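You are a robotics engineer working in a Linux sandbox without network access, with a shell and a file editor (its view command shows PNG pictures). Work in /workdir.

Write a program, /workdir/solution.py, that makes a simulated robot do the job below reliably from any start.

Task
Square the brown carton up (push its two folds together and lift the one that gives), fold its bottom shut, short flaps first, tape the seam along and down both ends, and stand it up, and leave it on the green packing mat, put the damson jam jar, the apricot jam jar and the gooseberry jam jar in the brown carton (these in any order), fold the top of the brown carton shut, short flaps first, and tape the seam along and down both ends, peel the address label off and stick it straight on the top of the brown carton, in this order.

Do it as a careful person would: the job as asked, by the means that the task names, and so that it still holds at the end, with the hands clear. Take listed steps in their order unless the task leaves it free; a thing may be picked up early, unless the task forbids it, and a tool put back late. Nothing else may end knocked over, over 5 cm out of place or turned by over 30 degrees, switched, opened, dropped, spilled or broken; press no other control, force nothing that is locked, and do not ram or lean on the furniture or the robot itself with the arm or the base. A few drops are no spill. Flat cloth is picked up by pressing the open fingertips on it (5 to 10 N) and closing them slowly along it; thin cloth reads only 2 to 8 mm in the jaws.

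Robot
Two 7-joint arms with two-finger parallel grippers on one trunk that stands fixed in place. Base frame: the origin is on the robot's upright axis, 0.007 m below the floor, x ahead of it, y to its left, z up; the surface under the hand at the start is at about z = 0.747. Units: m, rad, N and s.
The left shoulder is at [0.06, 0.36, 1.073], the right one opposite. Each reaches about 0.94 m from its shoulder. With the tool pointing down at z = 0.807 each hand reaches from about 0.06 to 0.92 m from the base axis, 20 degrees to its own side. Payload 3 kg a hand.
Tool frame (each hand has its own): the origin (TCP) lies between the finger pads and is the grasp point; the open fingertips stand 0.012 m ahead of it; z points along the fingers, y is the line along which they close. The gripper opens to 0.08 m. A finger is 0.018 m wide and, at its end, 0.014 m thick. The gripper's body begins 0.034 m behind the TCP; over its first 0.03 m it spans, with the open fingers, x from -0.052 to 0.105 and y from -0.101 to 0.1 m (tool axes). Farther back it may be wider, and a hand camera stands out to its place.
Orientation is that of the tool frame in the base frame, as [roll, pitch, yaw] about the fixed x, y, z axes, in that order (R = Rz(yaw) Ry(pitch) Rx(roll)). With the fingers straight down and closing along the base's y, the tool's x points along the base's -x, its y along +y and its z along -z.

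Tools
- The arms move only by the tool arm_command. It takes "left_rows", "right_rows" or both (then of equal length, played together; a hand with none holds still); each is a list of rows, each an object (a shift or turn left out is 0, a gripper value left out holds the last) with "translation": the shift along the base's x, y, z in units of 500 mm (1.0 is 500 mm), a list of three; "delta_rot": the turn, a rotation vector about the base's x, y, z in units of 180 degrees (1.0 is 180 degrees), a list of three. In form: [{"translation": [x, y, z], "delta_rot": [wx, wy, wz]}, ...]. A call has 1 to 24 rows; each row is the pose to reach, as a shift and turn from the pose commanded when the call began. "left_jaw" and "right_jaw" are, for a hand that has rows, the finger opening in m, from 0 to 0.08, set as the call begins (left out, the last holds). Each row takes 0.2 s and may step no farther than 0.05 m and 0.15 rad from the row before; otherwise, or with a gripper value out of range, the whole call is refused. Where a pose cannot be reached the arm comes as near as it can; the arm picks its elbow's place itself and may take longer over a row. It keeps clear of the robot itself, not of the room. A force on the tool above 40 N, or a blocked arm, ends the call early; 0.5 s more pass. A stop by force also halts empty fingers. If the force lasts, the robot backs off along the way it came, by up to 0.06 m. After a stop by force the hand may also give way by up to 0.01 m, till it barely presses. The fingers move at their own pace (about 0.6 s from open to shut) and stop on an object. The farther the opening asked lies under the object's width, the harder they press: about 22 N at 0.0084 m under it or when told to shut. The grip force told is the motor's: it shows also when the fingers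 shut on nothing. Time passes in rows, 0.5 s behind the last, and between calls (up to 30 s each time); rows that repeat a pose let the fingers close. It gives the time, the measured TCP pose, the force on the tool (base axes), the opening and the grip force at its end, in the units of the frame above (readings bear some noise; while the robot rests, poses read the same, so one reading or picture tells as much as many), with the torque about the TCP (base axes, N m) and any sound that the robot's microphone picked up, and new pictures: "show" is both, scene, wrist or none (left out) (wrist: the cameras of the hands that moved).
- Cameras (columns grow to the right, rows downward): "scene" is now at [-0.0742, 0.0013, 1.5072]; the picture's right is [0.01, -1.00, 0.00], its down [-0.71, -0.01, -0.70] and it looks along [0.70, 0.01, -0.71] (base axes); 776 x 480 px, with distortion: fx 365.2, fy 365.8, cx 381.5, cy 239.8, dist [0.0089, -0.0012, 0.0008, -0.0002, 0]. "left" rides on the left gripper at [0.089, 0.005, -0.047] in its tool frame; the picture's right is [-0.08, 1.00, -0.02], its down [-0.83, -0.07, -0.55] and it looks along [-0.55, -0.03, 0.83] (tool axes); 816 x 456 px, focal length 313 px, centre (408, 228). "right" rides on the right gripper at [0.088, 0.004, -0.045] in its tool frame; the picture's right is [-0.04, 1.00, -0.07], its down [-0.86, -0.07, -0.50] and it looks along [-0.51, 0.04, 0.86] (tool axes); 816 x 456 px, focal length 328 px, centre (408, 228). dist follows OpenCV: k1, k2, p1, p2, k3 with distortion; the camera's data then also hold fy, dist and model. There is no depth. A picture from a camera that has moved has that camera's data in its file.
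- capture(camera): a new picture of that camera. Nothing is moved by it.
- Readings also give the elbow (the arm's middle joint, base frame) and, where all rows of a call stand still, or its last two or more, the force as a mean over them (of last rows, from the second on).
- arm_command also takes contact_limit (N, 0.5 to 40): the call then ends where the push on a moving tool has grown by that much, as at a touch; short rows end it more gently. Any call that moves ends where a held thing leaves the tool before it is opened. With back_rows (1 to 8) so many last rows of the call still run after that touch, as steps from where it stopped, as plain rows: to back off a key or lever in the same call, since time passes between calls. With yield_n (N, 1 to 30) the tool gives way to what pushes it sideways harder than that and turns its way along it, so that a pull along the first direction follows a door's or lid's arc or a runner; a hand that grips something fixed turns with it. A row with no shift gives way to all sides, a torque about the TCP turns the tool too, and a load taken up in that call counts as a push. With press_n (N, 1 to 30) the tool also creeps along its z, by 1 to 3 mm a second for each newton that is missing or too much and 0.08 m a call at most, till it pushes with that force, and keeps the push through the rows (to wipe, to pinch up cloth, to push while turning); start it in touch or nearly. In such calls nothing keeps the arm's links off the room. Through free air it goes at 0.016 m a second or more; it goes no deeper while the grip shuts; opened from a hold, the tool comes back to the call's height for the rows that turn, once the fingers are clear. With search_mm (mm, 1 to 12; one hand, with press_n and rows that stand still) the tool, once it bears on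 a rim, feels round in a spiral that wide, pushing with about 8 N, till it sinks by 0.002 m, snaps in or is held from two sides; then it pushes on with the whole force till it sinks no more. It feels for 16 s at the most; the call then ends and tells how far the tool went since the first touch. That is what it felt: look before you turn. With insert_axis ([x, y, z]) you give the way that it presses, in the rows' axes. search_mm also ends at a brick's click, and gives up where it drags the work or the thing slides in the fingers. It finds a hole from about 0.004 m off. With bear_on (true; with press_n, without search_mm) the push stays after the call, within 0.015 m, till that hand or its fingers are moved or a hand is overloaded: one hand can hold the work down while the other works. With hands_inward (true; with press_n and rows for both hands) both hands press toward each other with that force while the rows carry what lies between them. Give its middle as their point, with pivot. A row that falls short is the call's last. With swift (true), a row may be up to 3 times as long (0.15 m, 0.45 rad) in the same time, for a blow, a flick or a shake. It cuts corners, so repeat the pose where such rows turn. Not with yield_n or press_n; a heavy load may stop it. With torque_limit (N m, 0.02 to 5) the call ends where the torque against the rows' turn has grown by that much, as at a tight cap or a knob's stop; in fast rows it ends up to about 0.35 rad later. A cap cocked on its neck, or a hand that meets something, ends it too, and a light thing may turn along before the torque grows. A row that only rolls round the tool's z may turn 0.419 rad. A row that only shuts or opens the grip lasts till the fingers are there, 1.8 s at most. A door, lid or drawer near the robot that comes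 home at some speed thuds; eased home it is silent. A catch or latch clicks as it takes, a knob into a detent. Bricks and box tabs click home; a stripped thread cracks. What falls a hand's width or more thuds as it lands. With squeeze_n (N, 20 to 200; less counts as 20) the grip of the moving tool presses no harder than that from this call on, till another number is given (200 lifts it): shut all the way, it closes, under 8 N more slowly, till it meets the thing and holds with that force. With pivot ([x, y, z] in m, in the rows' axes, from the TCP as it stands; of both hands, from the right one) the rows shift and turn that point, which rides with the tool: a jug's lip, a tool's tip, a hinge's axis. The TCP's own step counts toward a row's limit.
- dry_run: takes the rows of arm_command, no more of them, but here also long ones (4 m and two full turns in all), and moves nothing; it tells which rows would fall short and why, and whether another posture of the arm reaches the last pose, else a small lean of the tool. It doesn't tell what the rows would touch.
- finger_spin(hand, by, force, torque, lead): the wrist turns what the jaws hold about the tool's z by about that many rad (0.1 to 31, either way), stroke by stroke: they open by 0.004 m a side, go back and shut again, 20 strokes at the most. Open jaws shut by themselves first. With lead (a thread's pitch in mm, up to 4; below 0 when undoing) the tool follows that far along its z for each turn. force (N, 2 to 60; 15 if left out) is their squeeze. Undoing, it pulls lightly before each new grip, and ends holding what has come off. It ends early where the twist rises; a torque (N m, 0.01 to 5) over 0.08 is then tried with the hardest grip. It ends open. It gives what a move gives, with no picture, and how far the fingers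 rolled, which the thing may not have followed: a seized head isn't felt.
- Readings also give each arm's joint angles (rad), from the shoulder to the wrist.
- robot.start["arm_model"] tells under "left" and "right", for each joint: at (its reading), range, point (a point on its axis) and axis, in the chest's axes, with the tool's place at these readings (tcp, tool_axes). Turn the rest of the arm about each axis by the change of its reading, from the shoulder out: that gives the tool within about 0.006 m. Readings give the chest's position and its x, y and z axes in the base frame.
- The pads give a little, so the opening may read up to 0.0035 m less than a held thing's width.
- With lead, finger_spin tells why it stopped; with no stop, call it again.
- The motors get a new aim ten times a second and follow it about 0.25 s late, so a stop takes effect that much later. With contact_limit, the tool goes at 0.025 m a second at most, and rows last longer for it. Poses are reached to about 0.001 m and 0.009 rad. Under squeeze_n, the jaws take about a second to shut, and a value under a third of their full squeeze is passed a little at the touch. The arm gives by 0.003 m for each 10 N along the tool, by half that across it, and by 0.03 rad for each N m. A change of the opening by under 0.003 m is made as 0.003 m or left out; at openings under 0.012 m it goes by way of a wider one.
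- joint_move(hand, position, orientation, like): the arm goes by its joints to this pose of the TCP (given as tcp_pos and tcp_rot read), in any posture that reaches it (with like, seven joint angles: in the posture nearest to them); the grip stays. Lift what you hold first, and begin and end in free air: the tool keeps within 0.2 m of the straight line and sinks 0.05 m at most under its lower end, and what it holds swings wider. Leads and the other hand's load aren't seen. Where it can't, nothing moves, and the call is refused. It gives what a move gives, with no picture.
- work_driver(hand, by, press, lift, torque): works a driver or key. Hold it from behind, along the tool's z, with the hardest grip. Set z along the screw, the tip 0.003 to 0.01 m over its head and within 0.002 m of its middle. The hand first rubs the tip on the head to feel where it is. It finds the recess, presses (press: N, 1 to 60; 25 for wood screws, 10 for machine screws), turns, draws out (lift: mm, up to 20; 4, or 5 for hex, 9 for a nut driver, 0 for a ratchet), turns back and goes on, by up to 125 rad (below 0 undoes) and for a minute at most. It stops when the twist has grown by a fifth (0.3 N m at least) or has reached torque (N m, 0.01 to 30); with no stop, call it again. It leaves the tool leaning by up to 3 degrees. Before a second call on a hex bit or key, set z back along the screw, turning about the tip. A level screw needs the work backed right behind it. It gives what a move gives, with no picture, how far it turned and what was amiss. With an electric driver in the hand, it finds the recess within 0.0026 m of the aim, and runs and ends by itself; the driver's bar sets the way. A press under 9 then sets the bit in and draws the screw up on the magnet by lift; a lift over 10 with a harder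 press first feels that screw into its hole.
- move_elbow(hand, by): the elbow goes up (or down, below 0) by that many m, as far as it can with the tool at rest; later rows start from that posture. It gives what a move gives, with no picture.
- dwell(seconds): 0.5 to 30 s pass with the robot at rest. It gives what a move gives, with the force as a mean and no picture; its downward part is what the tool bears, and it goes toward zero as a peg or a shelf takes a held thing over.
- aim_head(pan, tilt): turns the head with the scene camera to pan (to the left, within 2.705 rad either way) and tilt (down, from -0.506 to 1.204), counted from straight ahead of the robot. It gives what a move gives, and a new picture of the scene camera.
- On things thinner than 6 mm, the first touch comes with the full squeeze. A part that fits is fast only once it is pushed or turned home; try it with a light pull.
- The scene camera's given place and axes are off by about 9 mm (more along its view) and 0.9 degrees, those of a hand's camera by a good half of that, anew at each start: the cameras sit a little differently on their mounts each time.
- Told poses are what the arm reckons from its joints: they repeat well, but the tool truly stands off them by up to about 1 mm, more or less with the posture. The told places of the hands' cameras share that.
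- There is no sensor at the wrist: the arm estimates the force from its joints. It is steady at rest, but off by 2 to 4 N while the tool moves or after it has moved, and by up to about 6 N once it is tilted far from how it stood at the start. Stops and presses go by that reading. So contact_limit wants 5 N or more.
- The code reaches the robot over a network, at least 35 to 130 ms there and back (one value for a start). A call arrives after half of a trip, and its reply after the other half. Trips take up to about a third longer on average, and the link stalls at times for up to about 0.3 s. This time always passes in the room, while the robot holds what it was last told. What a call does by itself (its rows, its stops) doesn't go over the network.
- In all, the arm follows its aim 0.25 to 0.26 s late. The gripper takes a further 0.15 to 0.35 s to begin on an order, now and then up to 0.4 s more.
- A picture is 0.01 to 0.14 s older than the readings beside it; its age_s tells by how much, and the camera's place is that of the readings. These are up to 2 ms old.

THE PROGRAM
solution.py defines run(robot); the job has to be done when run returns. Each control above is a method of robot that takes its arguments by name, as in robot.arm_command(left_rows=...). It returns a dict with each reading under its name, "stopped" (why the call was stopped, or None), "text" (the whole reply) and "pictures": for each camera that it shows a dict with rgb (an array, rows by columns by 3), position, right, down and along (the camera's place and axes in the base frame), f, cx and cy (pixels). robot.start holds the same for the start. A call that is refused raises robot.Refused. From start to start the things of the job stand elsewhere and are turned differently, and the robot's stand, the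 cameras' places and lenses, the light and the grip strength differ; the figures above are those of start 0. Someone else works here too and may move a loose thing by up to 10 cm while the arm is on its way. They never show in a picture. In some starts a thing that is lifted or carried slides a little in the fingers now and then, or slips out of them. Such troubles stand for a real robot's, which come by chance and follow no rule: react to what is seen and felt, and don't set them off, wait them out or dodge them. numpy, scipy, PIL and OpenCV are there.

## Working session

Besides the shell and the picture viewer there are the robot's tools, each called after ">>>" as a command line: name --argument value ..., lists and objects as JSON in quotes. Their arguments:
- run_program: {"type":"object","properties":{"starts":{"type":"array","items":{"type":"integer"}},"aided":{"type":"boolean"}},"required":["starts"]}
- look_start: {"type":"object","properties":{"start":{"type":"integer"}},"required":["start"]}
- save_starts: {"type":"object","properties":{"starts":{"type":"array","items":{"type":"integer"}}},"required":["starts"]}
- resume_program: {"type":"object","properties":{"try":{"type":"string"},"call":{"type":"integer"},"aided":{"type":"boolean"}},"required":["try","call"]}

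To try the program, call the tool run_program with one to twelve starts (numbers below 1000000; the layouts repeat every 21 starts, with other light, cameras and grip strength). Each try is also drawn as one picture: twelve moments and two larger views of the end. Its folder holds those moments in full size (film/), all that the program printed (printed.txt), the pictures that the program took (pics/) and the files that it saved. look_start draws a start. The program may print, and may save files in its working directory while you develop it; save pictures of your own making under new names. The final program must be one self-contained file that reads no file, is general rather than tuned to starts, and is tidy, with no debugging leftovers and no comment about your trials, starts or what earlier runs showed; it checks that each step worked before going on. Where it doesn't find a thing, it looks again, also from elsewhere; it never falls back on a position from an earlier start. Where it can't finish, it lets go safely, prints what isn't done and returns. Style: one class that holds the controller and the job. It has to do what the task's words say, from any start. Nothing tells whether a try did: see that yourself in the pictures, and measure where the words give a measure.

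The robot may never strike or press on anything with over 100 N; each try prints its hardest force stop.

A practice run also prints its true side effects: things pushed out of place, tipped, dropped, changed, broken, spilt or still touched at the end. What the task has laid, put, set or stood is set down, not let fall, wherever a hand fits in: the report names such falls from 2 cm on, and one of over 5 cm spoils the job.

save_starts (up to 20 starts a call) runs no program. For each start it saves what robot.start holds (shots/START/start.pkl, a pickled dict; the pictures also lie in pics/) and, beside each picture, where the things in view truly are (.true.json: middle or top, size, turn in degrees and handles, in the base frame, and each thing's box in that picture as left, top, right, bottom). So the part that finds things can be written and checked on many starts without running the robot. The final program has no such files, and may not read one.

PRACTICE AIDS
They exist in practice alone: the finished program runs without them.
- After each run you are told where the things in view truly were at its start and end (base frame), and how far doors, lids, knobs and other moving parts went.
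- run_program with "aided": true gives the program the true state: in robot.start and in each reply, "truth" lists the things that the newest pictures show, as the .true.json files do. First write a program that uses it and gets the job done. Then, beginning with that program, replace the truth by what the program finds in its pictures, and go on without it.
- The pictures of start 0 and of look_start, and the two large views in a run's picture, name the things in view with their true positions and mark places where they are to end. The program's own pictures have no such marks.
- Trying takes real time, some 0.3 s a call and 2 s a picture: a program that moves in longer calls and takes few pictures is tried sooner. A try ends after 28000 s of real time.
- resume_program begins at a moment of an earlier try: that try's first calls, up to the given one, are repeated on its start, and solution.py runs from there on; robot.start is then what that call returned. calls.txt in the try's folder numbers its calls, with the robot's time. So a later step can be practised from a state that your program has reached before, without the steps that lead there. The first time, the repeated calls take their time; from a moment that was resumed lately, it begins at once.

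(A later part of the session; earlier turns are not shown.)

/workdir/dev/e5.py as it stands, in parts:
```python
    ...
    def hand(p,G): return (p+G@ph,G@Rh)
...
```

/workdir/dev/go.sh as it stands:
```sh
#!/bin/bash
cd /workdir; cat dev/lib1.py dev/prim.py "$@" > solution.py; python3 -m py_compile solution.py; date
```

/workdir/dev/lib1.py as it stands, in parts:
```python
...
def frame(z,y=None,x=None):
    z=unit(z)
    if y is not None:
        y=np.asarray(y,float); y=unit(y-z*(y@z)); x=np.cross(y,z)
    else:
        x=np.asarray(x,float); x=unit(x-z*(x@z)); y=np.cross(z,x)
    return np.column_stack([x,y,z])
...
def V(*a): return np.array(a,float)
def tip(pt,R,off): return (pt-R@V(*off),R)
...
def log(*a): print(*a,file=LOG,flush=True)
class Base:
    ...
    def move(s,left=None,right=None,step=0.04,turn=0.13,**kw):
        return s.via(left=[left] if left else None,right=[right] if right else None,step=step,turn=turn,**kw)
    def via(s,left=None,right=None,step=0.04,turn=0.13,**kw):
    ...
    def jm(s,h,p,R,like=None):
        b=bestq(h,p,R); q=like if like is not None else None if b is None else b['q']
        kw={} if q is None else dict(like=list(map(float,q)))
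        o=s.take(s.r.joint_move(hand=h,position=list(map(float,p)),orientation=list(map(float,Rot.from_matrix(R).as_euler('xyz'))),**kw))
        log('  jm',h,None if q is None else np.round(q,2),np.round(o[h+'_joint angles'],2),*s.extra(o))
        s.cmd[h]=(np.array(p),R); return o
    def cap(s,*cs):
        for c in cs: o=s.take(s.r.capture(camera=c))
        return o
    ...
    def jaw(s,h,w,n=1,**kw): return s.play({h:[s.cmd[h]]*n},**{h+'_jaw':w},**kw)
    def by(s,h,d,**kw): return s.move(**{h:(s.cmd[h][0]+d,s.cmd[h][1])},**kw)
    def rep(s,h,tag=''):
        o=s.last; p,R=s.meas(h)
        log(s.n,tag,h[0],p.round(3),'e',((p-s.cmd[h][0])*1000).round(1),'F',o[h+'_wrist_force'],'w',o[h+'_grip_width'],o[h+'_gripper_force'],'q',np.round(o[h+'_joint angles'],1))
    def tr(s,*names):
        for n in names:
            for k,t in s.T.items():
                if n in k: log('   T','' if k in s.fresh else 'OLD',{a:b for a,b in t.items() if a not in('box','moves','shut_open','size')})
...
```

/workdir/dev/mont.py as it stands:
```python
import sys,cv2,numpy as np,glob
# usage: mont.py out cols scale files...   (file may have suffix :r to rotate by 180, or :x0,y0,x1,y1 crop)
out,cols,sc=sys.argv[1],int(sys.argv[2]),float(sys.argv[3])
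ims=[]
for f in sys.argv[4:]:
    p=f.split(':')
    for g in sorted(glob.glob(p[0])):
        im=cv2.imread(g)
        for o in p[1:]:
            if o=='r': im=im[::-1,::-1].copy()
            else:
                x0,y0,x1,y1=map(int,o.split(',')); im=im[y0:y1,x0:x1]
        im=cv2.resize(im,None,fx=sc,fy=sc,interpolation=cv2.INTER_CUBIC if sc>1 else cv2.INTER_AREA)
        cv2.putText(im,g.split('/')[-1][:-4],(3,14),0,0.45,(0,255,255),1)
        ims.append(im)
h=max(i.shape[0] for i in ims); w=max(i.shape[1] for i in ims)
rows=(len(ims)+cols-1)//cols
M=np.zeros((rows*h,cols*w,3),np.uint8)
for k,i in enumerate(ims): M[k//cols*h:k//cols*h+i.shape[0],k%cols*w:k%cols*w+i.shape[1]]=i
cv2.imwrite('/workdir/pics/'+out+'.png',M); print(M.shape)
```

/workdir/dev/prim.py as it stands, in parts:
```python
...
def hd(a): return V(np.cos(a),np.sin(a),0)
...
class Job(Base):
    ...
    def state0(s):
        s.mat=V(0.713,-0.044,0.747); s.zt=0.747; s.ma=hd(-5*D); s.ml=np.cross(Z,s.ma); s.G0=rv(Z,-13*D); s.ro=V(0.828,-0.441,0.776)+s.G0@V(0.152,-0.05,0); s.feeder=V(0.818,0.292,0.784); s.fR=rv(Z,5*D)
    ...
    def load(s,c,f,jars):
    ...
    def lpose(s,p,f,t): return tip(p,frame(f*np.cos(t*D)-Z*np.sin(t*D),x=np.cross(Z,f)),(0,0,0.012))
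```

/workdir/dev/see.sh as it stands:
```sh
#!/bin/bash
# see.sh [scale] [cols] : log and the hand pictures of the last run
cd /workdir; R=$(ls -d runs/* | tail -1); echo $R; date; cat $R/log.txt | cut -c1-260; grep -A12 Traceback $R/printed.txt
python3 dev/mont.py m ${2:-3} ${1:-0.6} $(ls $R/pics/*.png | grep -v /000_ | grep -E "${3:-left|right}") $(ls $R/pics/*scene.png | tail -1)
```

```bash
cd /workdir && dev/see.sh 0.6 3 'left'
```

```text
runs/042_start0
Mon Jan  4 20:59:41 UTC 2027
  jm left [-0.59  0.48  0.72  2.15 -2.57  0.56  0.88] [-0.57  0.48  0.7   2.15 -2.58  0.55  0.89]
2  l [0.74  0.285 0.828] e [-0.2 -0.1 -0.2] F [1.4, 0.3, 1.7] w 0.04 0.0 q [-0.5  0.8  0.6  1.9 -2.7  0.6  0.8]
   T  {'name': 'address label', 'centre': [0.778, 0.288, 0.822], 'yaw': -85.0, 'tilt': 0, 'foot_top_z': [0.821, 0.823]}
   T  {'name': 'label feeder', 'centre': [0.818, 0.292, 0.784], 'yaw': -85.0, 'tilt': 0, 'foot_top_z': [0.747, 0.822]}
4  l [0.74  0.285 0.828] e [-0.2  0.1  0. ] F [1.6, 0.6, 1.6] w 0.0121 0.0 q [-0.5  0.8  0.6  1.9 -2.7  0.6  0.8]
   T  {'name': 'address label', 'centre': [0.778, 0.288, 0.823], 'yaw': -85.0, 'tilt': 0, 'foot_top_z': [0.822, 0.825]}
6  l [0.742 0.285 0.834] e [1.3 0.1 5.7] F [3.2, 0.7, 14.5] w 0.0003 22.2 q [-0.5  0.8  0.6  1.9 -2.7  0.6  0.9]
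   T  {'name': 'address label', 'centre': [0.78, 0.288, 0.829], 'yaw': -85.0, 'tilt': 0, 'foot_top_z': [0.822, 0.836]}
8  l [0.742 0.285 0.838] e [-0.5 -0.1 -0.3] F [2.3, -0.9, 2.2] w 0.0003 21.9 q [-0.5  0.8  0.6  1.9 -2.7  0.6  0.8]
   T  {'name': 'address label', 'centre': [0.78, 0.288, 0.831], 'yaw': -85.0, 'tilt': 7, 'foot_top_z': [0.822, 0.84]}
   T  {'name': 'label feeder', 'centre': [0.818, 0.292, 0.784], 'yaw': -85.0, 'tilt': 0, 'foot_top_z': [0.747, 0.822]}
10  l [0.745 0.285 0.854] e [-0.1 -0.   0.4] F [2.3, -0.3, 1.9] w 0.0003 21.8 q [-0.5  0.7  0.6  1.9 -2.6  0.6  0.8]
   T  {'name': 'address label', 'centre': [0.782, 0.288, 0.839], 'yaw': -85.0, 'tilt': 22, 'foot_top_z': [0.822, 0.856]}
   T  {'name': 'label feeder', 'centre': [0.818, 0.292, 0.784], 'yaw': -85.0, 'tilt': 0, 'foot_top_z': [0.747, 0.822]}
12  l [0.749 0.286 0.874] e [-0.4  0.6  0.3] F [2.2, 0.1, 2.5] w 0.0003 21.7 q [-0.5  0.7  0.6  1.9 -2.6  0.5  0.8]
   T  {'name': 'address label', 'centre': [0.781, 0.289, 0.851], 'yaw': -85.0, 'tilt': 36, 'foot_top_z': [0.826, 0.876]}
   T  {'name': 'label feeder', 'centre': [0.818, 0.292, 0.784], 'yaw': -85.0, 'tilt': 0, 'foot_top_z': [0.747, 0.822]}
14  l [0.759 0.286 0.924] e [-0.3 -0.4 -0. ] F [1.7, -0.1, 1.9] w 0.0003 21.8 q [-0.5  0.6  0.6  1.9 -2.5  0.5  0.7]
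   T  {'name': 'address label', 'centre': [0.791, 0.289, 0.901], 'yaw': -85.0, 'tilt': 36, 'foot_top_z': [0.876, 0.925]}
   T  {'name': 'label feeder', 'centre': [0.818, 0.292, 0.784], 'yaw': -85.0, 'tilt': 0, 'foot_top_z': [0.747, 0.822]}
(864, 1470, 3)
```

View /workdir/pics/m.png

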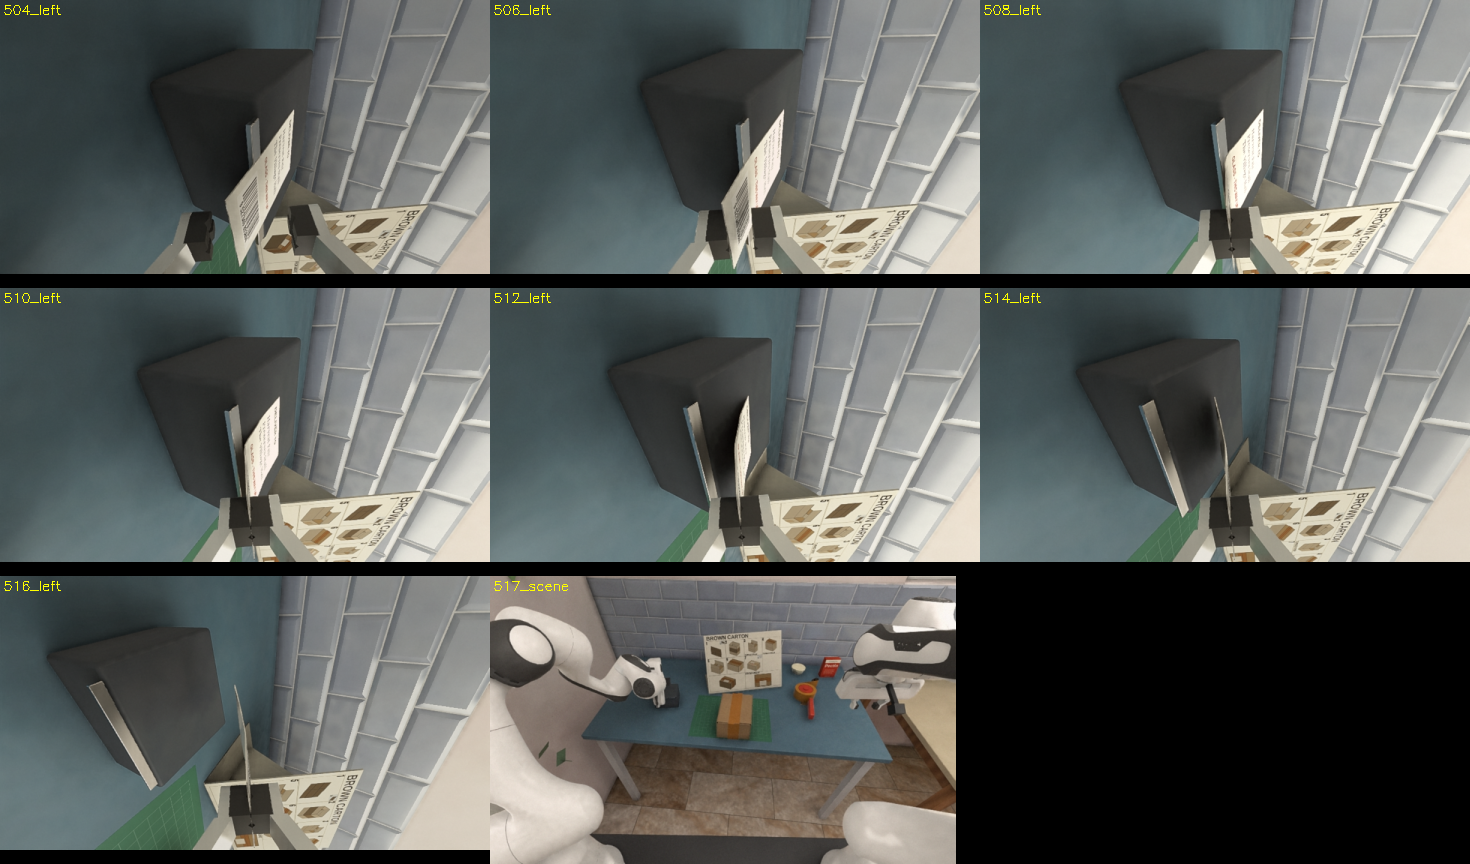

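```bash
cd /workdir
cat > dev/e7.py <<'E'
def run(robot):
    s=Job(robot); s.state0(); zt=s.zt
    c,f=V(0.666,-0.06,0.847),hd(-6.7*D); e=np.cross(Z,f); m=c+0.035*e; log('target',m)
    L=lambda l,h: s.lpose(m+l*f+h*Z,f,30)
    s.via(left=[L(-0.013,0.07)],step=0.02); s.cap('left'); s.tr('address')
    for l,h in ((-0.014,0.038),(-0.02,0.026),(-0.024,0.016)):
        s.move(left=L(l,h),step=0.004); s.rep('left'); s.cap('left'); s.tr('address')
    P=lambda l,h: tip(m+l*f+h*Z,frame(-Z*np.cos(15*D)+e*np.sin(15*D),x=-e),(0.0085,0,0.012))
    s.jm('right',*P(0.035,0.12)); s.move(right=P(0.035,0.01),right_jaw=0,step=0.02); s.move(right=P(0.035,-0.005),step=0.004); s.rep('right'); s.cap('left'); s.tr('address')
    s.jaw('left',0.008); s.rep('left'); s.cap('left'); s.tr('address')
    s.by('left',-0.012*f+0.003*Z,step=0.003); s.rep('left'); s.cap('left'); s.tr('address')
    s.by('left',-0.025*f+0.006*Z,step=0.003); s.rep('left'); s.cap('left'); s.tr('address')
    s.by('right',0.03*Z); s.cap('left'); s.tr('address'); s.cap('right')
E
dev/go.sh dev/e7.py
```

```text
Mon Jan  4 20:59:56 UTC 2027
```

>>> resume_program --try "042_start0" --call 445 --aided true

```text
start 0: the program ran to its end; ended at 828 s after 21 calls; force stops 3, the hardest at 62 N; side effects: none; picture: runs/043_start0/film.png
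truly, at the start (base frame, m): brown carton middle [0.743, -0.018, 0.749], turned -99.0 degrees; green packing mat top [0.713, -0.044, 0.747], turned -95.0 degrees; damson jam jar middle [0.518, -0.104, 0.779], turned 65.0 degrees; brown carton inside top [0.701, -0.011, 0.82], turned -99.0 degrees; apricot jam jar middle [0.553, -0.331, 0.779], turned 151.0 degrees; gooseberry jam jar middle [0.771, -0.297, 0.779], turned -94.0 degrees; address label middle [0.778, 0.288, 0.822], turned -85.0 degrees; brown carton right bottom flap middle [0.636, -0.173, 0.751], turned to -0.0 degrees (shut 90.0, open 0.0); brown carton back bottom flap middle [0.637, -0.142, 0.757], turned to 0.0 degrees (shut 90.0, open 0.0); brown carton right wall middle [0.715, -0.186, 0.751], turned to 2.0 degrees (shut 90.0, open 0.0); brown carton back wall middle [0.72, -0.156, 0.757], turned to 178.0 degrees (shut 90.0, open 0.0); brown carton left bottom flap middle [0.669, 0.025, 0.755], turned to 0.0 degrees (shut 90.0, open 0.0); label feeder middle [0.818, 0.292, 0.784], turned -85.0 degrees; brown carton front bottom flap middle [0.66, -0.004, 0.749], turned to 0.0 degrees (shut 90.0, open 0.0); brown carton left wall middle [0.748, 0.012, 0.755], turned to 2.0 degrees (shut 90.0, open 0.0); brown carton back top flap middle [0.803, -0.17, 0.757], turned to 0.0 degrees (shut 90.0, open 0.0)
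truly, at the end (base frame, m): brown carton middle [0.666, 0.009, 0.797], turned -7.0 degrees; address label middle [0.649, -0.02, 0.847], turned -94.0 degrees; brown carton left top flap middle [0.594, -0.053, 0.841], turned to 89.9 degrees (shut 90.0, open 0.0); brown carton front top flap middle [0.661, -0.027, 0.845], turned to 90.3 degrees (shut 90.0, open 0.0); brown carton left wall middle [0.559, -0.05, 0.797], turned to 87.6 degrees (shut 90.0, open 0.0); brown carton back top flap middle [0.658, -0.099, 0.845], turned to 90.3 degrees (shut 90.0, open 0.0); brown carton left bottom flap middle [0.594, -0.053, 0.752], turned to 89.7 degrees (shut 90.0, open 0.0); brown carton right top flap middle [0.725, -0.072, 0.841], turned to 89.9 degrees (shut 90.0, open 0.0); brown carton back wall middle [0.653, -0.134, 0.797], turned to 92.4 degrees (shut 90.0, open 0.0); brown carton right wall middle [0.761, -0.075, 0.797], turned to 87.6 degrees (shut 90.0, open 0.0); leaflet middle [1.016, -0.114, 0.88], turned -80.0 degrees; label feeder middle [0.818, 0.292, 0.784], turned -85.0 degrees
truly, parts that move: brown carton right bottom flap turns from 90 (shut) to 0 (open) degrees: -0 at the start, -0 to -0 on the way, -0 at the end; brown carton back bottom flap turns from 90 (shut) to 0 (open) degrees: 0 at the start, 0 to 0 on the way, 0 at the end; brown carton right wall turns from 90 (shut) to 0 (open) degrees: 2 at the start, 2 to 87.6 on the way, 87.6 at the end; brown carton back wall turns from 90 (shut) to 0 (open) degrees: 178 at the start, 92.4 to 178 on the way, 92.4 at the end; brown carton left bottom flap turns from 90 (shut) to 0 (open) degrees: 0 at the start, 0 to 89.7 on the way, 89.7 at the end; brown carton front bottom flap turns from 90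 (shut) to 0 (open) degrees: 0 at the start, 0 to 0 on the way, 0 at the end; brown carton left wall turns from 90 (shut) to 0 (open) degrees: 2 at the start, 2 to 87.6 on the way, 87.6 at the end; brown carton back top flap turns from 90 (shut) to 0 (open) degrees: 0 at the start, 0 to 90.3 on the way, 90.3 at the end
```

```bash
cd /workdir && dev/see.sh 0.55 4 'left|right'
```

```text
runs/043_start0
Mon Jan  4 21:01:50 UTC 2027
target [ 0.6701 -0.0252  0.847 ]
   T  {'name': 'address label', 'centre': [0.679, -0.026, 0.901], 'yaw': -96.0, 'tilt': 37, 'foot_top_z': [0.876, 0.926]}
3  l [ 0.647 -0.023  0.902] e [ 0.9 -0.6 10.9] F [3.8, 0.4, 28.3] w 0.0003 22.0 q [-0.1  0.7  0.8  1.9 -2.2  0.8  0.6]
   T  {'name': 'address label', 'centre': [0.678, -0.027, 0.877], 'yaw': -97.0, 'tilt': 39, 'foot_top_z': [0.851, 0.904]}
  ! 5 stopped in row 4 (left hand): the force on the tool passed its limit at 43 N (the readings are from after the stop); the commanded pose is now the measured one
5  l [ 0.645 -0.024  0.899] e [0. 0. 0.] F [1.9, -0.6, 2.7] w 0.0003 22.8 q [-0.1  0.7  0.8  1.9 -2.2  0.7  0.5]
   T  {'name': 'address label', 'centre': [0.676, -0.027, 0.875], 'yaw': -97.0, 'tilt': 41, 'foot_top_z': [0.847, 0.902]}
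7  l [ 0.635 -0.021  0.871] e [-0.7  0.   2.3] F [-0.6, -0.4, 5.2] w 0.0003 22.2 q [-0.1  0.7  0.7  2.  -2.3  0.9  0.7]
   T  {'name': 'address label', 'centre': [0.673, -0.025, 0.86], 'yaw': -96.0, 'tilt': 16, 'foot_top_z': [0.847, 0.873]}
  jm right [ 0.17  0.59  0.33  1.54  0.05  0.9  -1.05] [ 0.19  0.59  0.31  1.54  0.07  0.9  -1.05]
  ! 10 stopped in row 5 (right hand): the force on the tool passed its limit at 62 N (the readings are from after the stop) (hand on the other arm); the commanded pose is now the measured one
  ! 11 stopped in row 9 (right hand): the force on the tool passed its limit at 45 N (the readings are from after the stop) (hand on the other arm); the commanded pose is now the measured one
11  r [ 0.705 -0.023  0.945] e [0. 0. 0.] F [-0.2, 1.0, 0.7] w 0.0 0.0 q [ 0.2  0.7  0.3  1.4  0.1  1.  -1.1]
   T  {'name': 'address label', 'centre': [0.673, -0.025, 0.857], 'yaw': -97.0, 'tilt': 10, 'foot_top_z': [0.846, 0.867]}
13  l [ 0.636 -0.021  0.866] e [ 0.6 -0.2  1.6] F [2.1, 1.0, 10.2] w 0.0062 0.0 q [-0.1  0.7  0.7  2.  -2.3  0.8  0.7]
   T  {'name': 'address label', 'centre': [0.673, -0.025, 0.856], 'yaw': -97.0, 'tilt': 11, 'foot_top_z': [0.846, 0.866]}
15  l [ 0.625 -0.019  0.868] e [ 1.8 -0.1  0.2] F [6.3, -0.5, 5.5] w 0.0074 0.0 q [-0.1  0.7  0.8  2.  -2.3  0.9  0.7]
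   T  {'name': 'address label', 'centre': [0.662, -0.023, 0.857], 'yaw': -96.0, 'tilt': 13, 'foot_top_z': [0.846, 0.867]}
17  l [ 0.598 -0.015  0.872] e [-0.1  1.  -1.4] F [1.8, -0.1, 1.6] w 0.0087 0.0 q [-0.1  0.7  0.8  2.1 -2.3  0.9  0.7]
   T  {'name': 'address label', 'centre': [0.649, -0.02, 0.847], 'yaw': -94.0, 'tilt': 0, 'foot_top_z': [0.846, 0.847]}
   T  {'name': 'address label', 'centre': [0.649, -0.02, 0.847], 'yaw': -94.0, 'tilt': 0, 'foot_top_z': [0.846, 0.847]}
(792, 1796, 3)
```

View /workdir/pics/m.png

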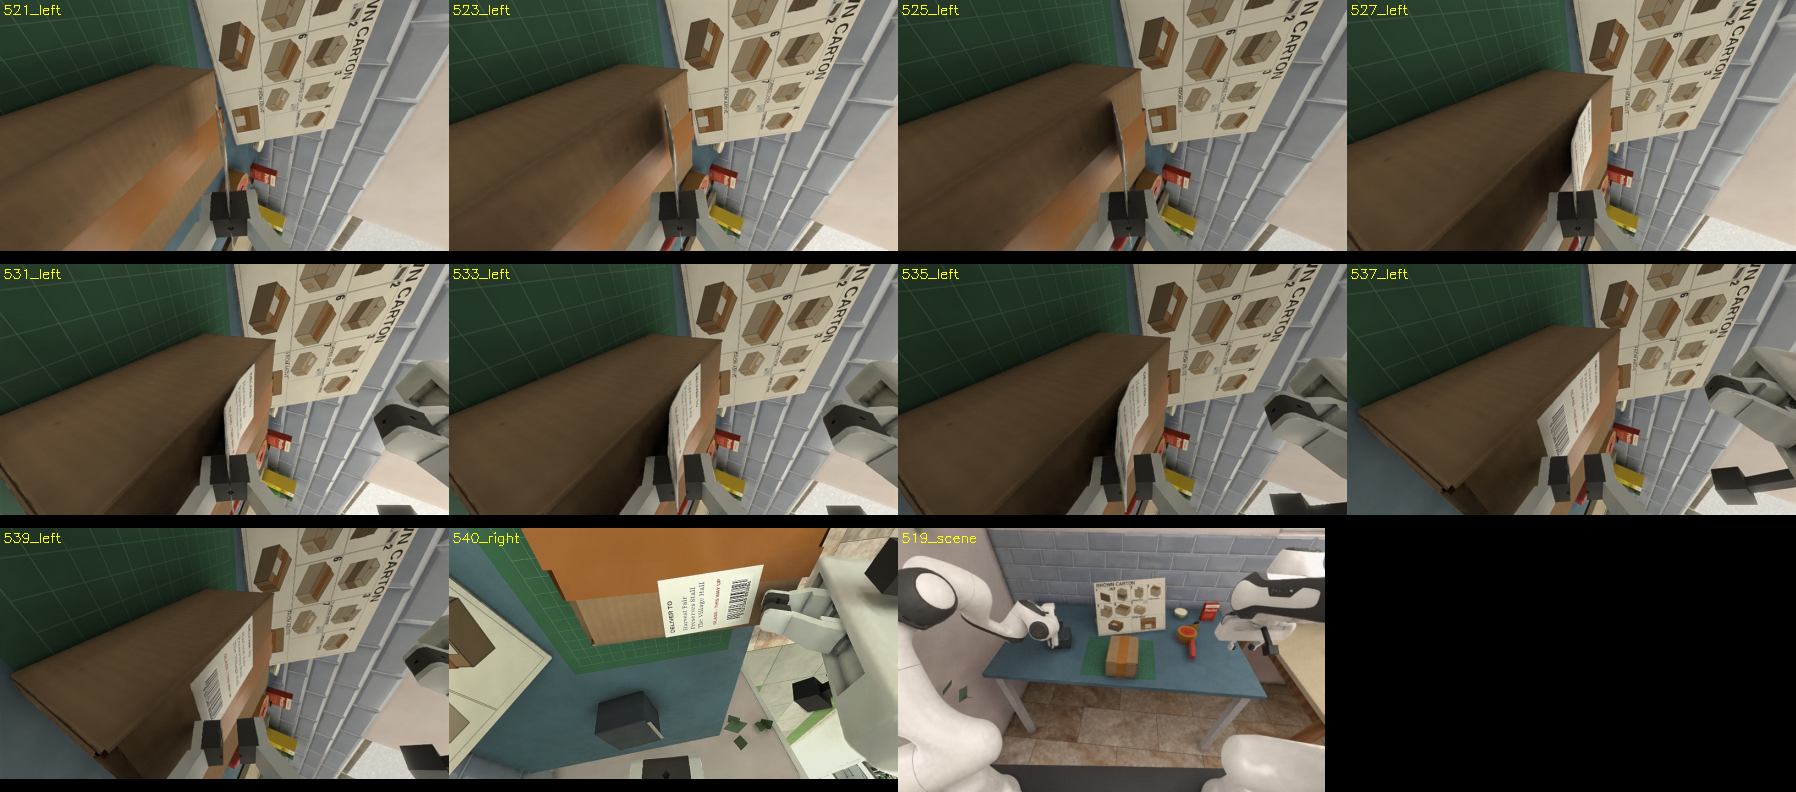

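```bash
cd /workdir
cat > dev/e7.py <<'E'
def run(robot):
    s=Job(robot); s.state0(); zt=s.zt
    c,f=V(0.666,-0.06,0.847),hd(-6.7*D); e=np.cross(Z,f); m=c+0.035*e; log('target',m)
    L=lambda l,h,t=50: s.lpose(m+l*f+h*Z,f,t)
    def see(): s.rep('left'); s.cap('left'); s.tr('address')
    s.via(left=[L(0.008,0.075)],step=0.02)
    s.via(left=[L(0.005,0.056),L(-0.01,0.038),L(-0.02,0.021)],step=0.004); see()
    s.jaw('left',0.02); see()
    s.move(left=L(-0.03,0.03),step=0.003); see()
    s.move(left=L(-0.04,0.05),step=0.003); see()
    s.move(left=L(-0.04,0.1),step=0.005); see()
E
dev/go.sh dev/e7.py
```

```text
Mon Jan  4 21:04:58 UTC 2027
```

>>> resume_program --try "042_start0" --call 445 --aided true

```text
start 0: the program ran to its end; ended at 820 s after 11 calls; force stops 0; side effects: none; picture: runs/044_start0/film.png
truly, at the start (base frame, m): brown carton middle [0.743, -0.018, 0.749], turned -99.0 degrees; green packing mat top [0.713, -0.044, 0.747], turned -95.0 degrees; damson jam jar middle [0.518, -0.104, 0.779], turned 65.0 degrees; brown carton inside top [0.701, -0.011, 0.82], turned -99.0 degrees; apricot jam jar middle [0.553, -0.331, 0.779], turned 151.0 degrees; gooseberry jam jar middle [0.771, -0.297, 0.779], turned -94.0 degrees; address label middle [0.778, 0.288, 0.822], turned -85.0 degrees; brown carton right bottom flap middle [0.636, -0.173, 0.751], turned to -0.0 degrees (shut 90.0, open 0.0); brown carton back bottom flap middle [0.637, -0.142, 0.757], turned to 0.0 degrees (shut 90.0, open 0.0); brown carton right wall middle [0.715, -0.186, 0.751], turned to 2.0 degrees (shut 90.0, open 0.0); brown carton back wall middle [0.72, -0.156, 0.757], turned to 178.0 degrees (shut 90.0, open 0.0); brown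 carton left bottom flap middle [0.669, 0.025, 0.755], turned to 0.0 degrees (shut 90.0, open 0.0); label feeder middle [0.818, 0.292, 0.784], turned -85.0 degrees; brown carton front bottom flap middle [0.66, -0.004, 0.749], turned to 0.0 degrees (shut 90.0, open 0.0); brown carton left wall middle [0.748, 0.012, 0.755], turned to 2.0 degrees (shut 90.0, open 0.0); brown carton back top flap middle [0.803, -0.17, 0.757], turned to 0.0 degrees (shut 90.0, open 0.0)
truly, at the end (base frame, m): brown carton middle [0.672, 0.012, 0.797], turned -7.0 degrees; address label middle [0.673, -0.025, 0.847], turned -96.0 degrees; brown carton front top flap middle [0.668, -0.024, 0.845], turned to 90.3 degrees (shut 90.0, open 0.0); brown carton left top flap middle [0.6, -0.05, 0.841], turned to 90.0 degrees (shut 90.0, open 0.0); brown carton back top flap middle [0.664, -0.096, 0.845], turned to 90.3 degrees (shut 90.0, open 0.0); brown carton right top flap middle [0.731, -0.069, 0.841], turned to 90.0 degrees (shut 90.0, open 0.0); brown carton left wall middle [0.565, -0.047, 0.797], turned to 87.6 degrees (shut 90.0, open 0.0); brown carton back wall middle [0.66, -0.131, 0.797], turned to 92.4 degrees (shut 90.0, open 0.0); brown carton right wall middle [0.767, -0.072, 0.797], turned to 87.6 degrees (shut 90.0, open 0.0); label feeder middle [0.818, 0.292, 0.784], turned -85.0 degrees; leaflet middle [1.016, -0.114, 0.88], turned -80.0 degrees
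truly, parts that move: brown carton right bottom flap turns from 90 (shut) to 0 (open) degrees: -0 at the start, -0 to -0 on the way, -0 at the end; brown carton back bottom flap turns from 90 (shut) to 0 (open) degrees: 0 at the start, 0 to 0 on the way, 0 at the end; brown carton right wall turns from 90 (shut) to 0 (open) degrees: 2 at the start, 2 to 87.6 on the way, 87.6 at the end; brown carton back wall turns from 90 (shut) to 0 (open) degrees: 178 at the start, 92.4 to 178 on the way, 92.4 at the end; brown carton left bottom flap turns from 90 (shut) to 0 (open) degrees: 0 at the start, 0 to 0 on the way, 0 at the end; brown carton front bottom flap turns from 90 (shut) to 0 (open) degrees: 0 at the start, 0 to 0 on the way, 0 at the end; brown carton left wall turns from 90 (shut) to 0 (open) degrees: 2 at the start, 2 to 87.6 on the way, 87.6 at the end; brown carton back top flap turns from 90 (shut) to 0 (open) degrees: 0 at the start, 0 to 90.3 on the way, 90.3 at the end
```

```bash
cd /workdir && dev/see.sh 0.55 3 'left|right'
```

```text
runs/044_start0
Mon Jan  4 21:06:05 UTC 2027
target [ 0.6701 -0.0252  0.847 ]
2  l [ 0.643 -0.022  0.877] e [ 0.8 -0.3  0.2] F [2.6, -1.5, 3.0] w 0.0003 21.6 q [-0.1  0.7  0.7  1.9 -1.7  0.6  0.2]
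   T  {'name': 'address label', 'centre': [0.678, -0.026, 0.863], 'yaw': -96.0, 'tilt': 18, 'foot_top_z': [0.846, 0.88]}
4  l [ 0.643 -0.022  0.878] e [ 0.8 -0.3  0.4] F [1.9, -0.9, 3.2] w 0.0205 0.1 q [-0.1  0.7  0.7  1.9 -1.7  0.6  0.2]
   T  {'name': 'address label', 'centre': [0.675, -0.026, 0.859], 'yaw': -96.0, 'tilt': 19, 'foot_top_z': [0.846, 0.873]}
6  l [ 0.633 -0.02   0.887] e [0.4 0.3 0.6] F [1.7, 1.1, 1.7] w 0.0205 0.0 q [-0.1  0.7  0.7  1.9 -1.7  0.6  0.2]
   T  {'name': 'address label', 'centre': [0.673, -0.025, 0.847], 'yaw': -96.0, 'tilt': 0, 'foot_top_z': [0.846, 0.847]}
8  l [ 0.624 -0.02   0.907] e [ 1.  -0.   0.4] F [1.3, -1.3, 1.8] w 0.0205 0.1 q [-0.1  0.6  0.7  2.  -1.7  0.6  0.2]
   T  {'name': 'address label', 'centre': [0.673, -0.025, 0.847], 'yaw': -96.0, 'tilt': 0, 'foot_top_z': [0.846, 0.847]}
10  l [ 0.624 -0.02   0.957] e [ 1.  -0.2  0.7] F [2.3, -0.3, 2.3] w 0.0205 0.1 q [-0.2  0.5  0.8  2.  -1.5  0.6  0.1]
   T  {'name': 'address label', 'centre': [0.673, -0.025, 0.847], 'yaw': -96.0, 'tilt': 0, 'foot_top_z': [0.846, 0.847]}
(528, 1347, 3)
```

View /workdir/pics/m.png

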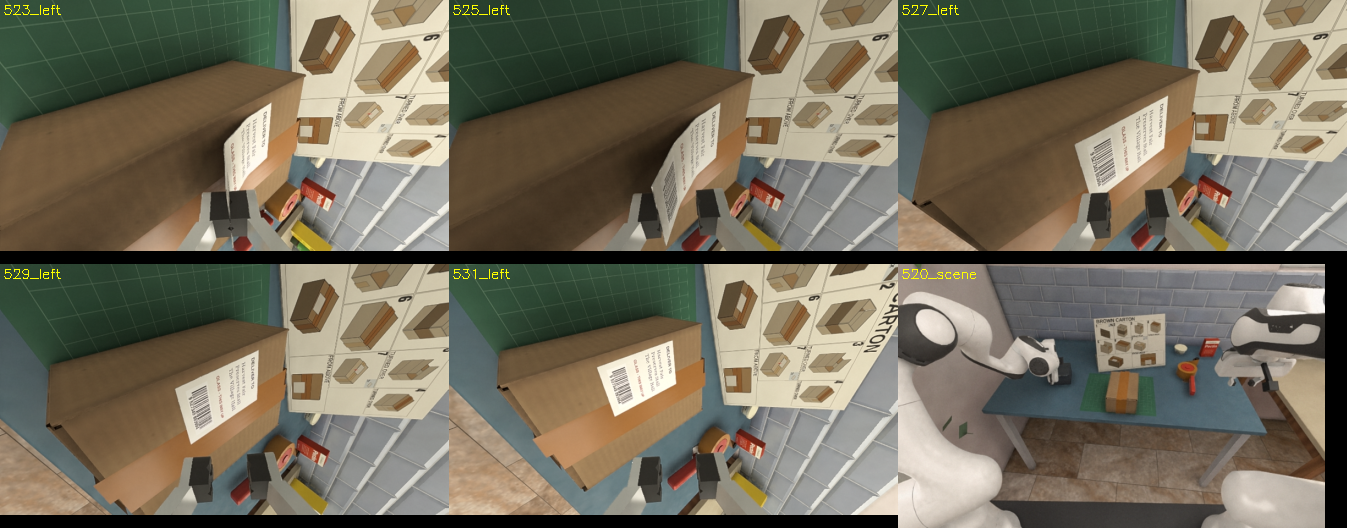

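```bash
cd /workdir
cat > dev/e7.py <<'E'
def run(robot):
    s=Job(robot); s.state0(); zt=s.zt
    c,f=V(0.666,-0.06,0.847),hd(-6.7*D); e=np.cross(Z,f); m=V(0.673,-0.025,0.847)
    def see(): s.rep('left'); s.cap('left'); s.tr('address','front top')
    P=lambda l,w,h: tip(m+l*f+w*e+h*Z,frame(-Z,x=e),(0,0,0.012))
    s.move(left=P(0.03,0,0.02),left_jaw=0)
    s.move(left=P(0.03,0,-0.0012),step=0.003); see()
    s.move(left=P(0.03,0.006,-0.0012),step=0.002); see()
    s.move(left=P(0.03,0,0.01))
    for l in (0.036,0.018,0,-0.018,-0.036):
        s.via(left=[P(l,0,0.006),P(l,0,-0.007),P(l,0,-0.007),P(l,0,-0.007)],step=0.005); s.rep('left'); s.move(left=P(l,0,0.006))
    see()
    s.move(left=P(0.03,0,0.01)); s.move(left=P(0.03,0,-0.0012),step=0.003); s.move(left=P(0.03,-0.01,-0.0012),step=0.002); see()
    s.move(left=P(0.03,0,0.1)); see()
E
dev/go.sh dev/e7.py
```

```text
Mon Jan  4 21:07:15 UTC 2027
```

>>> resume_program --try "044_start0" --call 456 --aided true

```text
start 0: the program ran to its end; ended at 849 s after 23 calls; force stops 0; side effects: none; picture: runs/045_start0/film.png
truly, at the start (base frame, m): brown carton middle [0.743, -0.018, 0.749], turned -99.0 degrees; green packing mat top [0.713, -0.044, 0.747], turned -95.0 degrees; damson jam jar middle [0.518, -0.104, 0.779], turned 65.0 degrees; brown carton inside top [0.701, -0.011, 0.82], turned -99.0 degrees; apricot jam jar middle [0.553, -0.331, 0.779], turned 151.0 degrees; gooseberry jam jar middle [0.771, -0.297, 0.779], turned -94.0 degrees; address label middle [0.778, 0.288, 0.822], turned -85.0 degrees; brown carton right bottom flap middle [0.636, -0.173, 0.751], turned to -0.0 degrees (shut 90.0, open 0.0); brown carton back bottom flap middle [0.637, -0.142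, 0.757], turned to 0.0 degrees (shut 90.0, open 0.0); brown carton right wall middle [0.715, -0.186, 0.751], turned to 2.0 degrees (shut 90.0, open 0.0); brown carton back wall middle [0.72, -0.156, 0.757], turned to 178.0 degrees (shut 90.0, open 0.0); brown carton left bottom flap middle [0.669, 0.025, 0.755], turned to 0.0 degrees (shut 90.0, open 0.0); label feeder middle [0.818, 0.292, 0.784], turned -85.0 degrees; brown carton front bottom flap middle [0.66, -0.004, 0.749], turned to 0.0 degrees (shut 90.0, open 0.0); brown carton left wall middle [0.748, 0.012, 0.755], turned to 2.0 degrees (shut 90.0, open 0.0); brown carton back top flap middle [0.803, -0.17, 0.757], turned to 0.0 degrees (shut 90.0, open 0.0)
truly, at the end (base frame, m): brown carton middle [0.671, 0.011, 0.797], turned -7.0 degrees; address label middle [0.672, -0.025, 0.847], turned -96.0 degrees; brown carton front top flap middle [0.667, -0.024, 0.845], turned to 90.3 degrees (shut 90.0, open 0.0); brown carton right top flap middle [0.731, -0.07, 0.841], turned to 89.9 degrees (shut 90.0, open 0.0); brown carton back top flap middle [0.663, -0.096, 0.845], turned to 90.3 degrees (shut 90.0, open 0.0); brown carton left top flap middle [0.599, -0.051, 0.841], turned to 89.9 degrees (shut 90.0, open 0.0); brown carton right wall middle [0.766, -0.073, 0.797], turned to 87.6 degrees (shut 90.0, open 0.0); brown carton back wall middle [0.659, -0.132, 0.797], turned to 92.4 degrees (shut 90.0, open 0.0); brown carton left wall middle [0.564, -0.048, 0.797], turned to 87.6 degrees (shut 90.0, open 0.0); leaflet middle [1.016, -0.114, 0.88], turned -80.0 degrees; label feeder middle [0.818, 0.292, 0.784], turned -85.0 degrees
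truly, parts that move: brown carton right bottom flap turns from 90 (shut) to 0 (open) degrees: -0 at the start, -0 to -0 on the way, -0 at the end; brown carton back bottom flap turns from 90 (shut) to 0 (open) degrees: 0 at the start, 0 to 0 on the way, 0 at the end; brown carton right wall turns from 90 (shut) to 0 (open) degrees: 2 at the start, 2 to 87.6 on the way, 87.6 at the end; brown carton back wall turns from 90 (shut) to 0 (open) degrees: 178 at the start, 92.4 to 178 on the way, 92.4 at the end; brown carton left bottom flap turns from 90 (shut) to 0 (open) degrees: 0 at the start, 0 to 0 on the way, 0 at the end; brown carton front bottom flap turns from 90 (shut) to 0 (open) degrees: 0 at the start, 0 to 0 on the way, 0 at the end; brown carton left wall turns from 90 (shut) to 0 (open) degrees: 2 at the start, 2 to 87.6 on the way, 87.6 at the end; brown carton back top flap turns from 90 (shut) to 0 (open) degrees: 0 at the start, 0 to 90.3 on the way, 90.3 at the end
```

```bash
cd /workdir && dev/see.sh 0.55 3 'left|right'
```

```text
runs/045_start0
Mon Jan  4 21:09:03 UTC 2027
2  l [ 0.703 -0.028  0.859] e [0.3 0.3 1.6] F [1.0, -0.4, 3.4] w 0.0 15.6 q [ 0.   1.1  0.9  1.2 -0.8  1.2 -0.8]
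   T  {'name': 'address label', 'centre': [0.671, -0.024, 0.847], 'yaw': -96.0, 'tilt': 0, 'foot_top_z': [0.846, 0.847]}
   T  {'name': 'brown carton front top flap', 'centre': [0.666, -0.023, 0.845], 'handles': [[0.663, -0.05, 0.845]], 'axis': [0.99, -0.11, 0.0], 'pivot': [0.67, 0.012, 0.845], 'now': 90.3}
4  l [ 0.702 -0.025  0.859] e [-1.  -2.4  1.5] F [-1.7, -3.1, 5.5] w 0.0 15.3 q [-0.   1.1  0.9  1.2 -0.9  1.2 -0.8]
   T  {'name': 'address label', 'centre': [0.671, -0.023, 0.847], 'yaw': -95.0, 'tilt': 0, 'foot_top_z': [0.846, 0.847]}
   T  {'name': 'brown carton front top flap', 'centre': [0.666, -0.022, 0.845], 'handles': [[0.663, -0.049, 0.845]], 'axis': [0.99, -0.11, 0.0], 'pivot': [0.67, 0.014, 0.845], 'now': 90.3}
7  l [ 0.709 -0.03   0.859] e [-0.1 -0.6  7.4] F [-1.4, -0.7, 13.2] w 0.0 15.9 q [ 0.   1.1  0.9  1.2 -0.9  1.2 -0.8]
9  l [ 0.691 -0.027  0.859] e [0.2 0.  7.3] F [-3.1, 2.0, 14.3] w 0.0 15.4 q [-0.   1.1  0.9  1.3 -0.9  1.1 -0.8]
11  l [ 0.674 -0.025  0.859] e [0.5 0.  7.3] F [-3.6, 2.8, 13.6] w 0.0 15.8 q [-0.1  1.1  0.9  1.4 -0.9  1.1 -0.7]
13  l [ 0.656 -0.023  0.859] e [0.5 0.2 7.4] F [-2.0, 3.3, 13.9] w 0.0 15.5 q [-0.1  1.   0.9  1.5 -0.9  1.1 -0.7]
15  l [ 0.637 -0.02   0.859] e [-0.   0.6  7.2] F [-4.0, 4.8, 15.8] w 0.0 15.3 q [-0.1  1.   0.9  1.6 -0.9  1.  -0.7]
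16  l [ 0.638 -0.02   0.866] e [0.3 0.3 0.6] F [2.0, -0.9, 0.3] w 0.0 15.5 q [-0.1  1.   0.9  1.6 -0.9  1.1 -0.7]
   T  {'name': 'address label', 'centre': [0.671, -0.023, 0.847], 'yaw': -95.0, 'tilt': 0, 'foot_top_z': [0.846, 0.847]}
   T  {'name': 'brown carton front top flap', 'centre': [0.666, -0.022, 0.845], 'handles': [[0.663, -0.049, 0.845]], 'axis': [0.99, -0.11, 0.0], 'pivot': [0.67, 0.014, 0.845], 'now': 90.3}
20  l [ 0.702 -0.037  0.859] e [0.3 1.2 1.6] F [2.2, 3.2, 4.5] w 0.0 15.4 q [ 0.   1.1  0.9  1.2 -0.8  1.2 -0.8]
   T  {'name': 'address label', 'centre': [0.672, -0.025, 0.847], 'yaw': -96.0, 'tilt': 0, 'foot_top_z': [0.846, 0.847]}
   T  {'name': 'brown carton front top flap', 'centre': [0.667, -0.024, 0.845], 'handles': [[0.663, -0.051, 0.845]], 'axis': [0.99, -0.12, 0.0], 'pivot': [0.671, 0.011, 0.845], 'now': 90.3}
22  l [ 0.702 -0.028  0.959] e [-0.5  0.6  0.4] F [0.6, -0.4, 0.0] w 0.0 15.3 q [-0.   1.   1.   1.2 -0.8  1.3 -0.8]
   T  {'name': 'address label', 'centre': [0.672, -0.025, 0.847], 'yaw': -96.0, 'tilt': 0, 'foot_top_z': [0.846, 0.847]}
   T  {'name': 'brown carton front top flap', 'centre': [0.667, -0.024, 0.845], 'handles': [[0.663, -0.051, 0.845]], 'axis': [0.99, -0.12, 0.0], 'pivot': [0.671, 0.011, 0.845], 'now': 90.3}
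(502, 1347, 3)ls: cannot access 'runs/045_start0/pics/*scene.png': No such file or directory
```

```bash
cd /workdir
python3 - <<'E'
import json,glob,cv2
print(cv2.__version__,hasattr(cv2,'SIFT_create'))
import scipy; print(scipy.__version__)
for i in range(0,26,2):
    o=[]
    for c in('scene','left','right'):
        j=json.load(open(f'shots/{i}/pics/000_{c}.json')); im=cv2.imread(f'shots/{i}/pics/000_{c}.png')
        o.append((im.shape[:2],round(j['f']),round(j['cx']),round(j['cy']),j.get('model'),j.get('dist',[None])[0]))
    print(i,o)
print(j)
E
python3 dev/mont.py m 6 0.8 $(for i in $(seq 0 23); do echo shots/$i/pics/000_scene.png:220,80,620,320; done)
```

```text
4.12.0 True
1.16.1
0 [((480, 776), 365, 382, 240, 'radial', 0.0089), ((456, 816), 313, 408, 228, None, None), ((456, 816), 328, 408, 228, None, None)]
2 [((480, 776), 293, 388, 242, 'radial', 0.0143), ((456, 816), 312, 408, 228, None, None), ((456, 816), 324, 408, 228, None, None)]
4 [((480, 776), 343, 389, 234, 'radial', 0.0143), ((456, 816), 304, 408, 228, None, None), ((456, 816), 308, 408, 228, None, None)]
6 [((480, 776), 380, 393, 246, 'radial', -0.0069), ((456, 816), 285, 408, 228, None, None), ((456, 816), 329, 408, 228, None, None)]
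8 [((480, 776), 301, 388, 247, 'radial', -0.0281), ((456, 816), 306, 408, 228, None, None), ((456, 816), 318, 408, 228, None, None)]
10 [((480, 776), 334, 403, 254, 'radial', -0.04), ((456, 816), 340, 408, 228, None, None), ((456, 816), 318, 408, 228, None, None)]
12 [((480, 776), 380, 397, 235, 'radial', 0.0129), ((456, 816), 306, 408, 228, None, None), ((456, 816), 309, 408, 228, None, None)]
14 [((480, 776), 345, 390, 243, 'radial', -0.0199), ((456, 816), 345, 408, 228, None, None), ((456, 816), 340, 408, 228, None, None)]
16 [((480, 776), 408, 395, 236, 'radial', -0.0181), ((456, 816), 295, 408, 228, None, None), ((456, 816), 335, 408, 228, None, None)]
18 [((480, 776), 289, 372, 240, 'radial', 0.0157), ((456, 816), 285, 408, 228, None, None), ((456, 816), 282, 408, 228, None, None)]
20 [((480, 776), 360, 379, 247, 'radial', -0.0003), ((456, 816), 326, 408, 228, None, None), ((456, 816), 289, 408, 228, None, None)]
22 [((480, 776), 377, 399, 244, 'radial', 0.0166), ((456, 816), 312, 408, 228, None, None), ((456, 816), 277, 408, 228, None, None)]
24 [((480, 776), 363, 376, 249, 'radial', -0.0014), ((456, 816), 315, 408, 228, None, None), ((456, 816), 341, 408, 228, None, None)]
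{'position': [0.5474, -0.2565, 1.1084], 'right': [-0.0188, 0.9997, 0.0186], 'down': [0.8551, 0.0065, 0.5185], 'along': [0.5182, 0.0257, -0.8548], 'f': 341.4, 'cx': 408.0, 'cy': 228.0, 'age_s': 0.08}
(768, 1920, 3)
```

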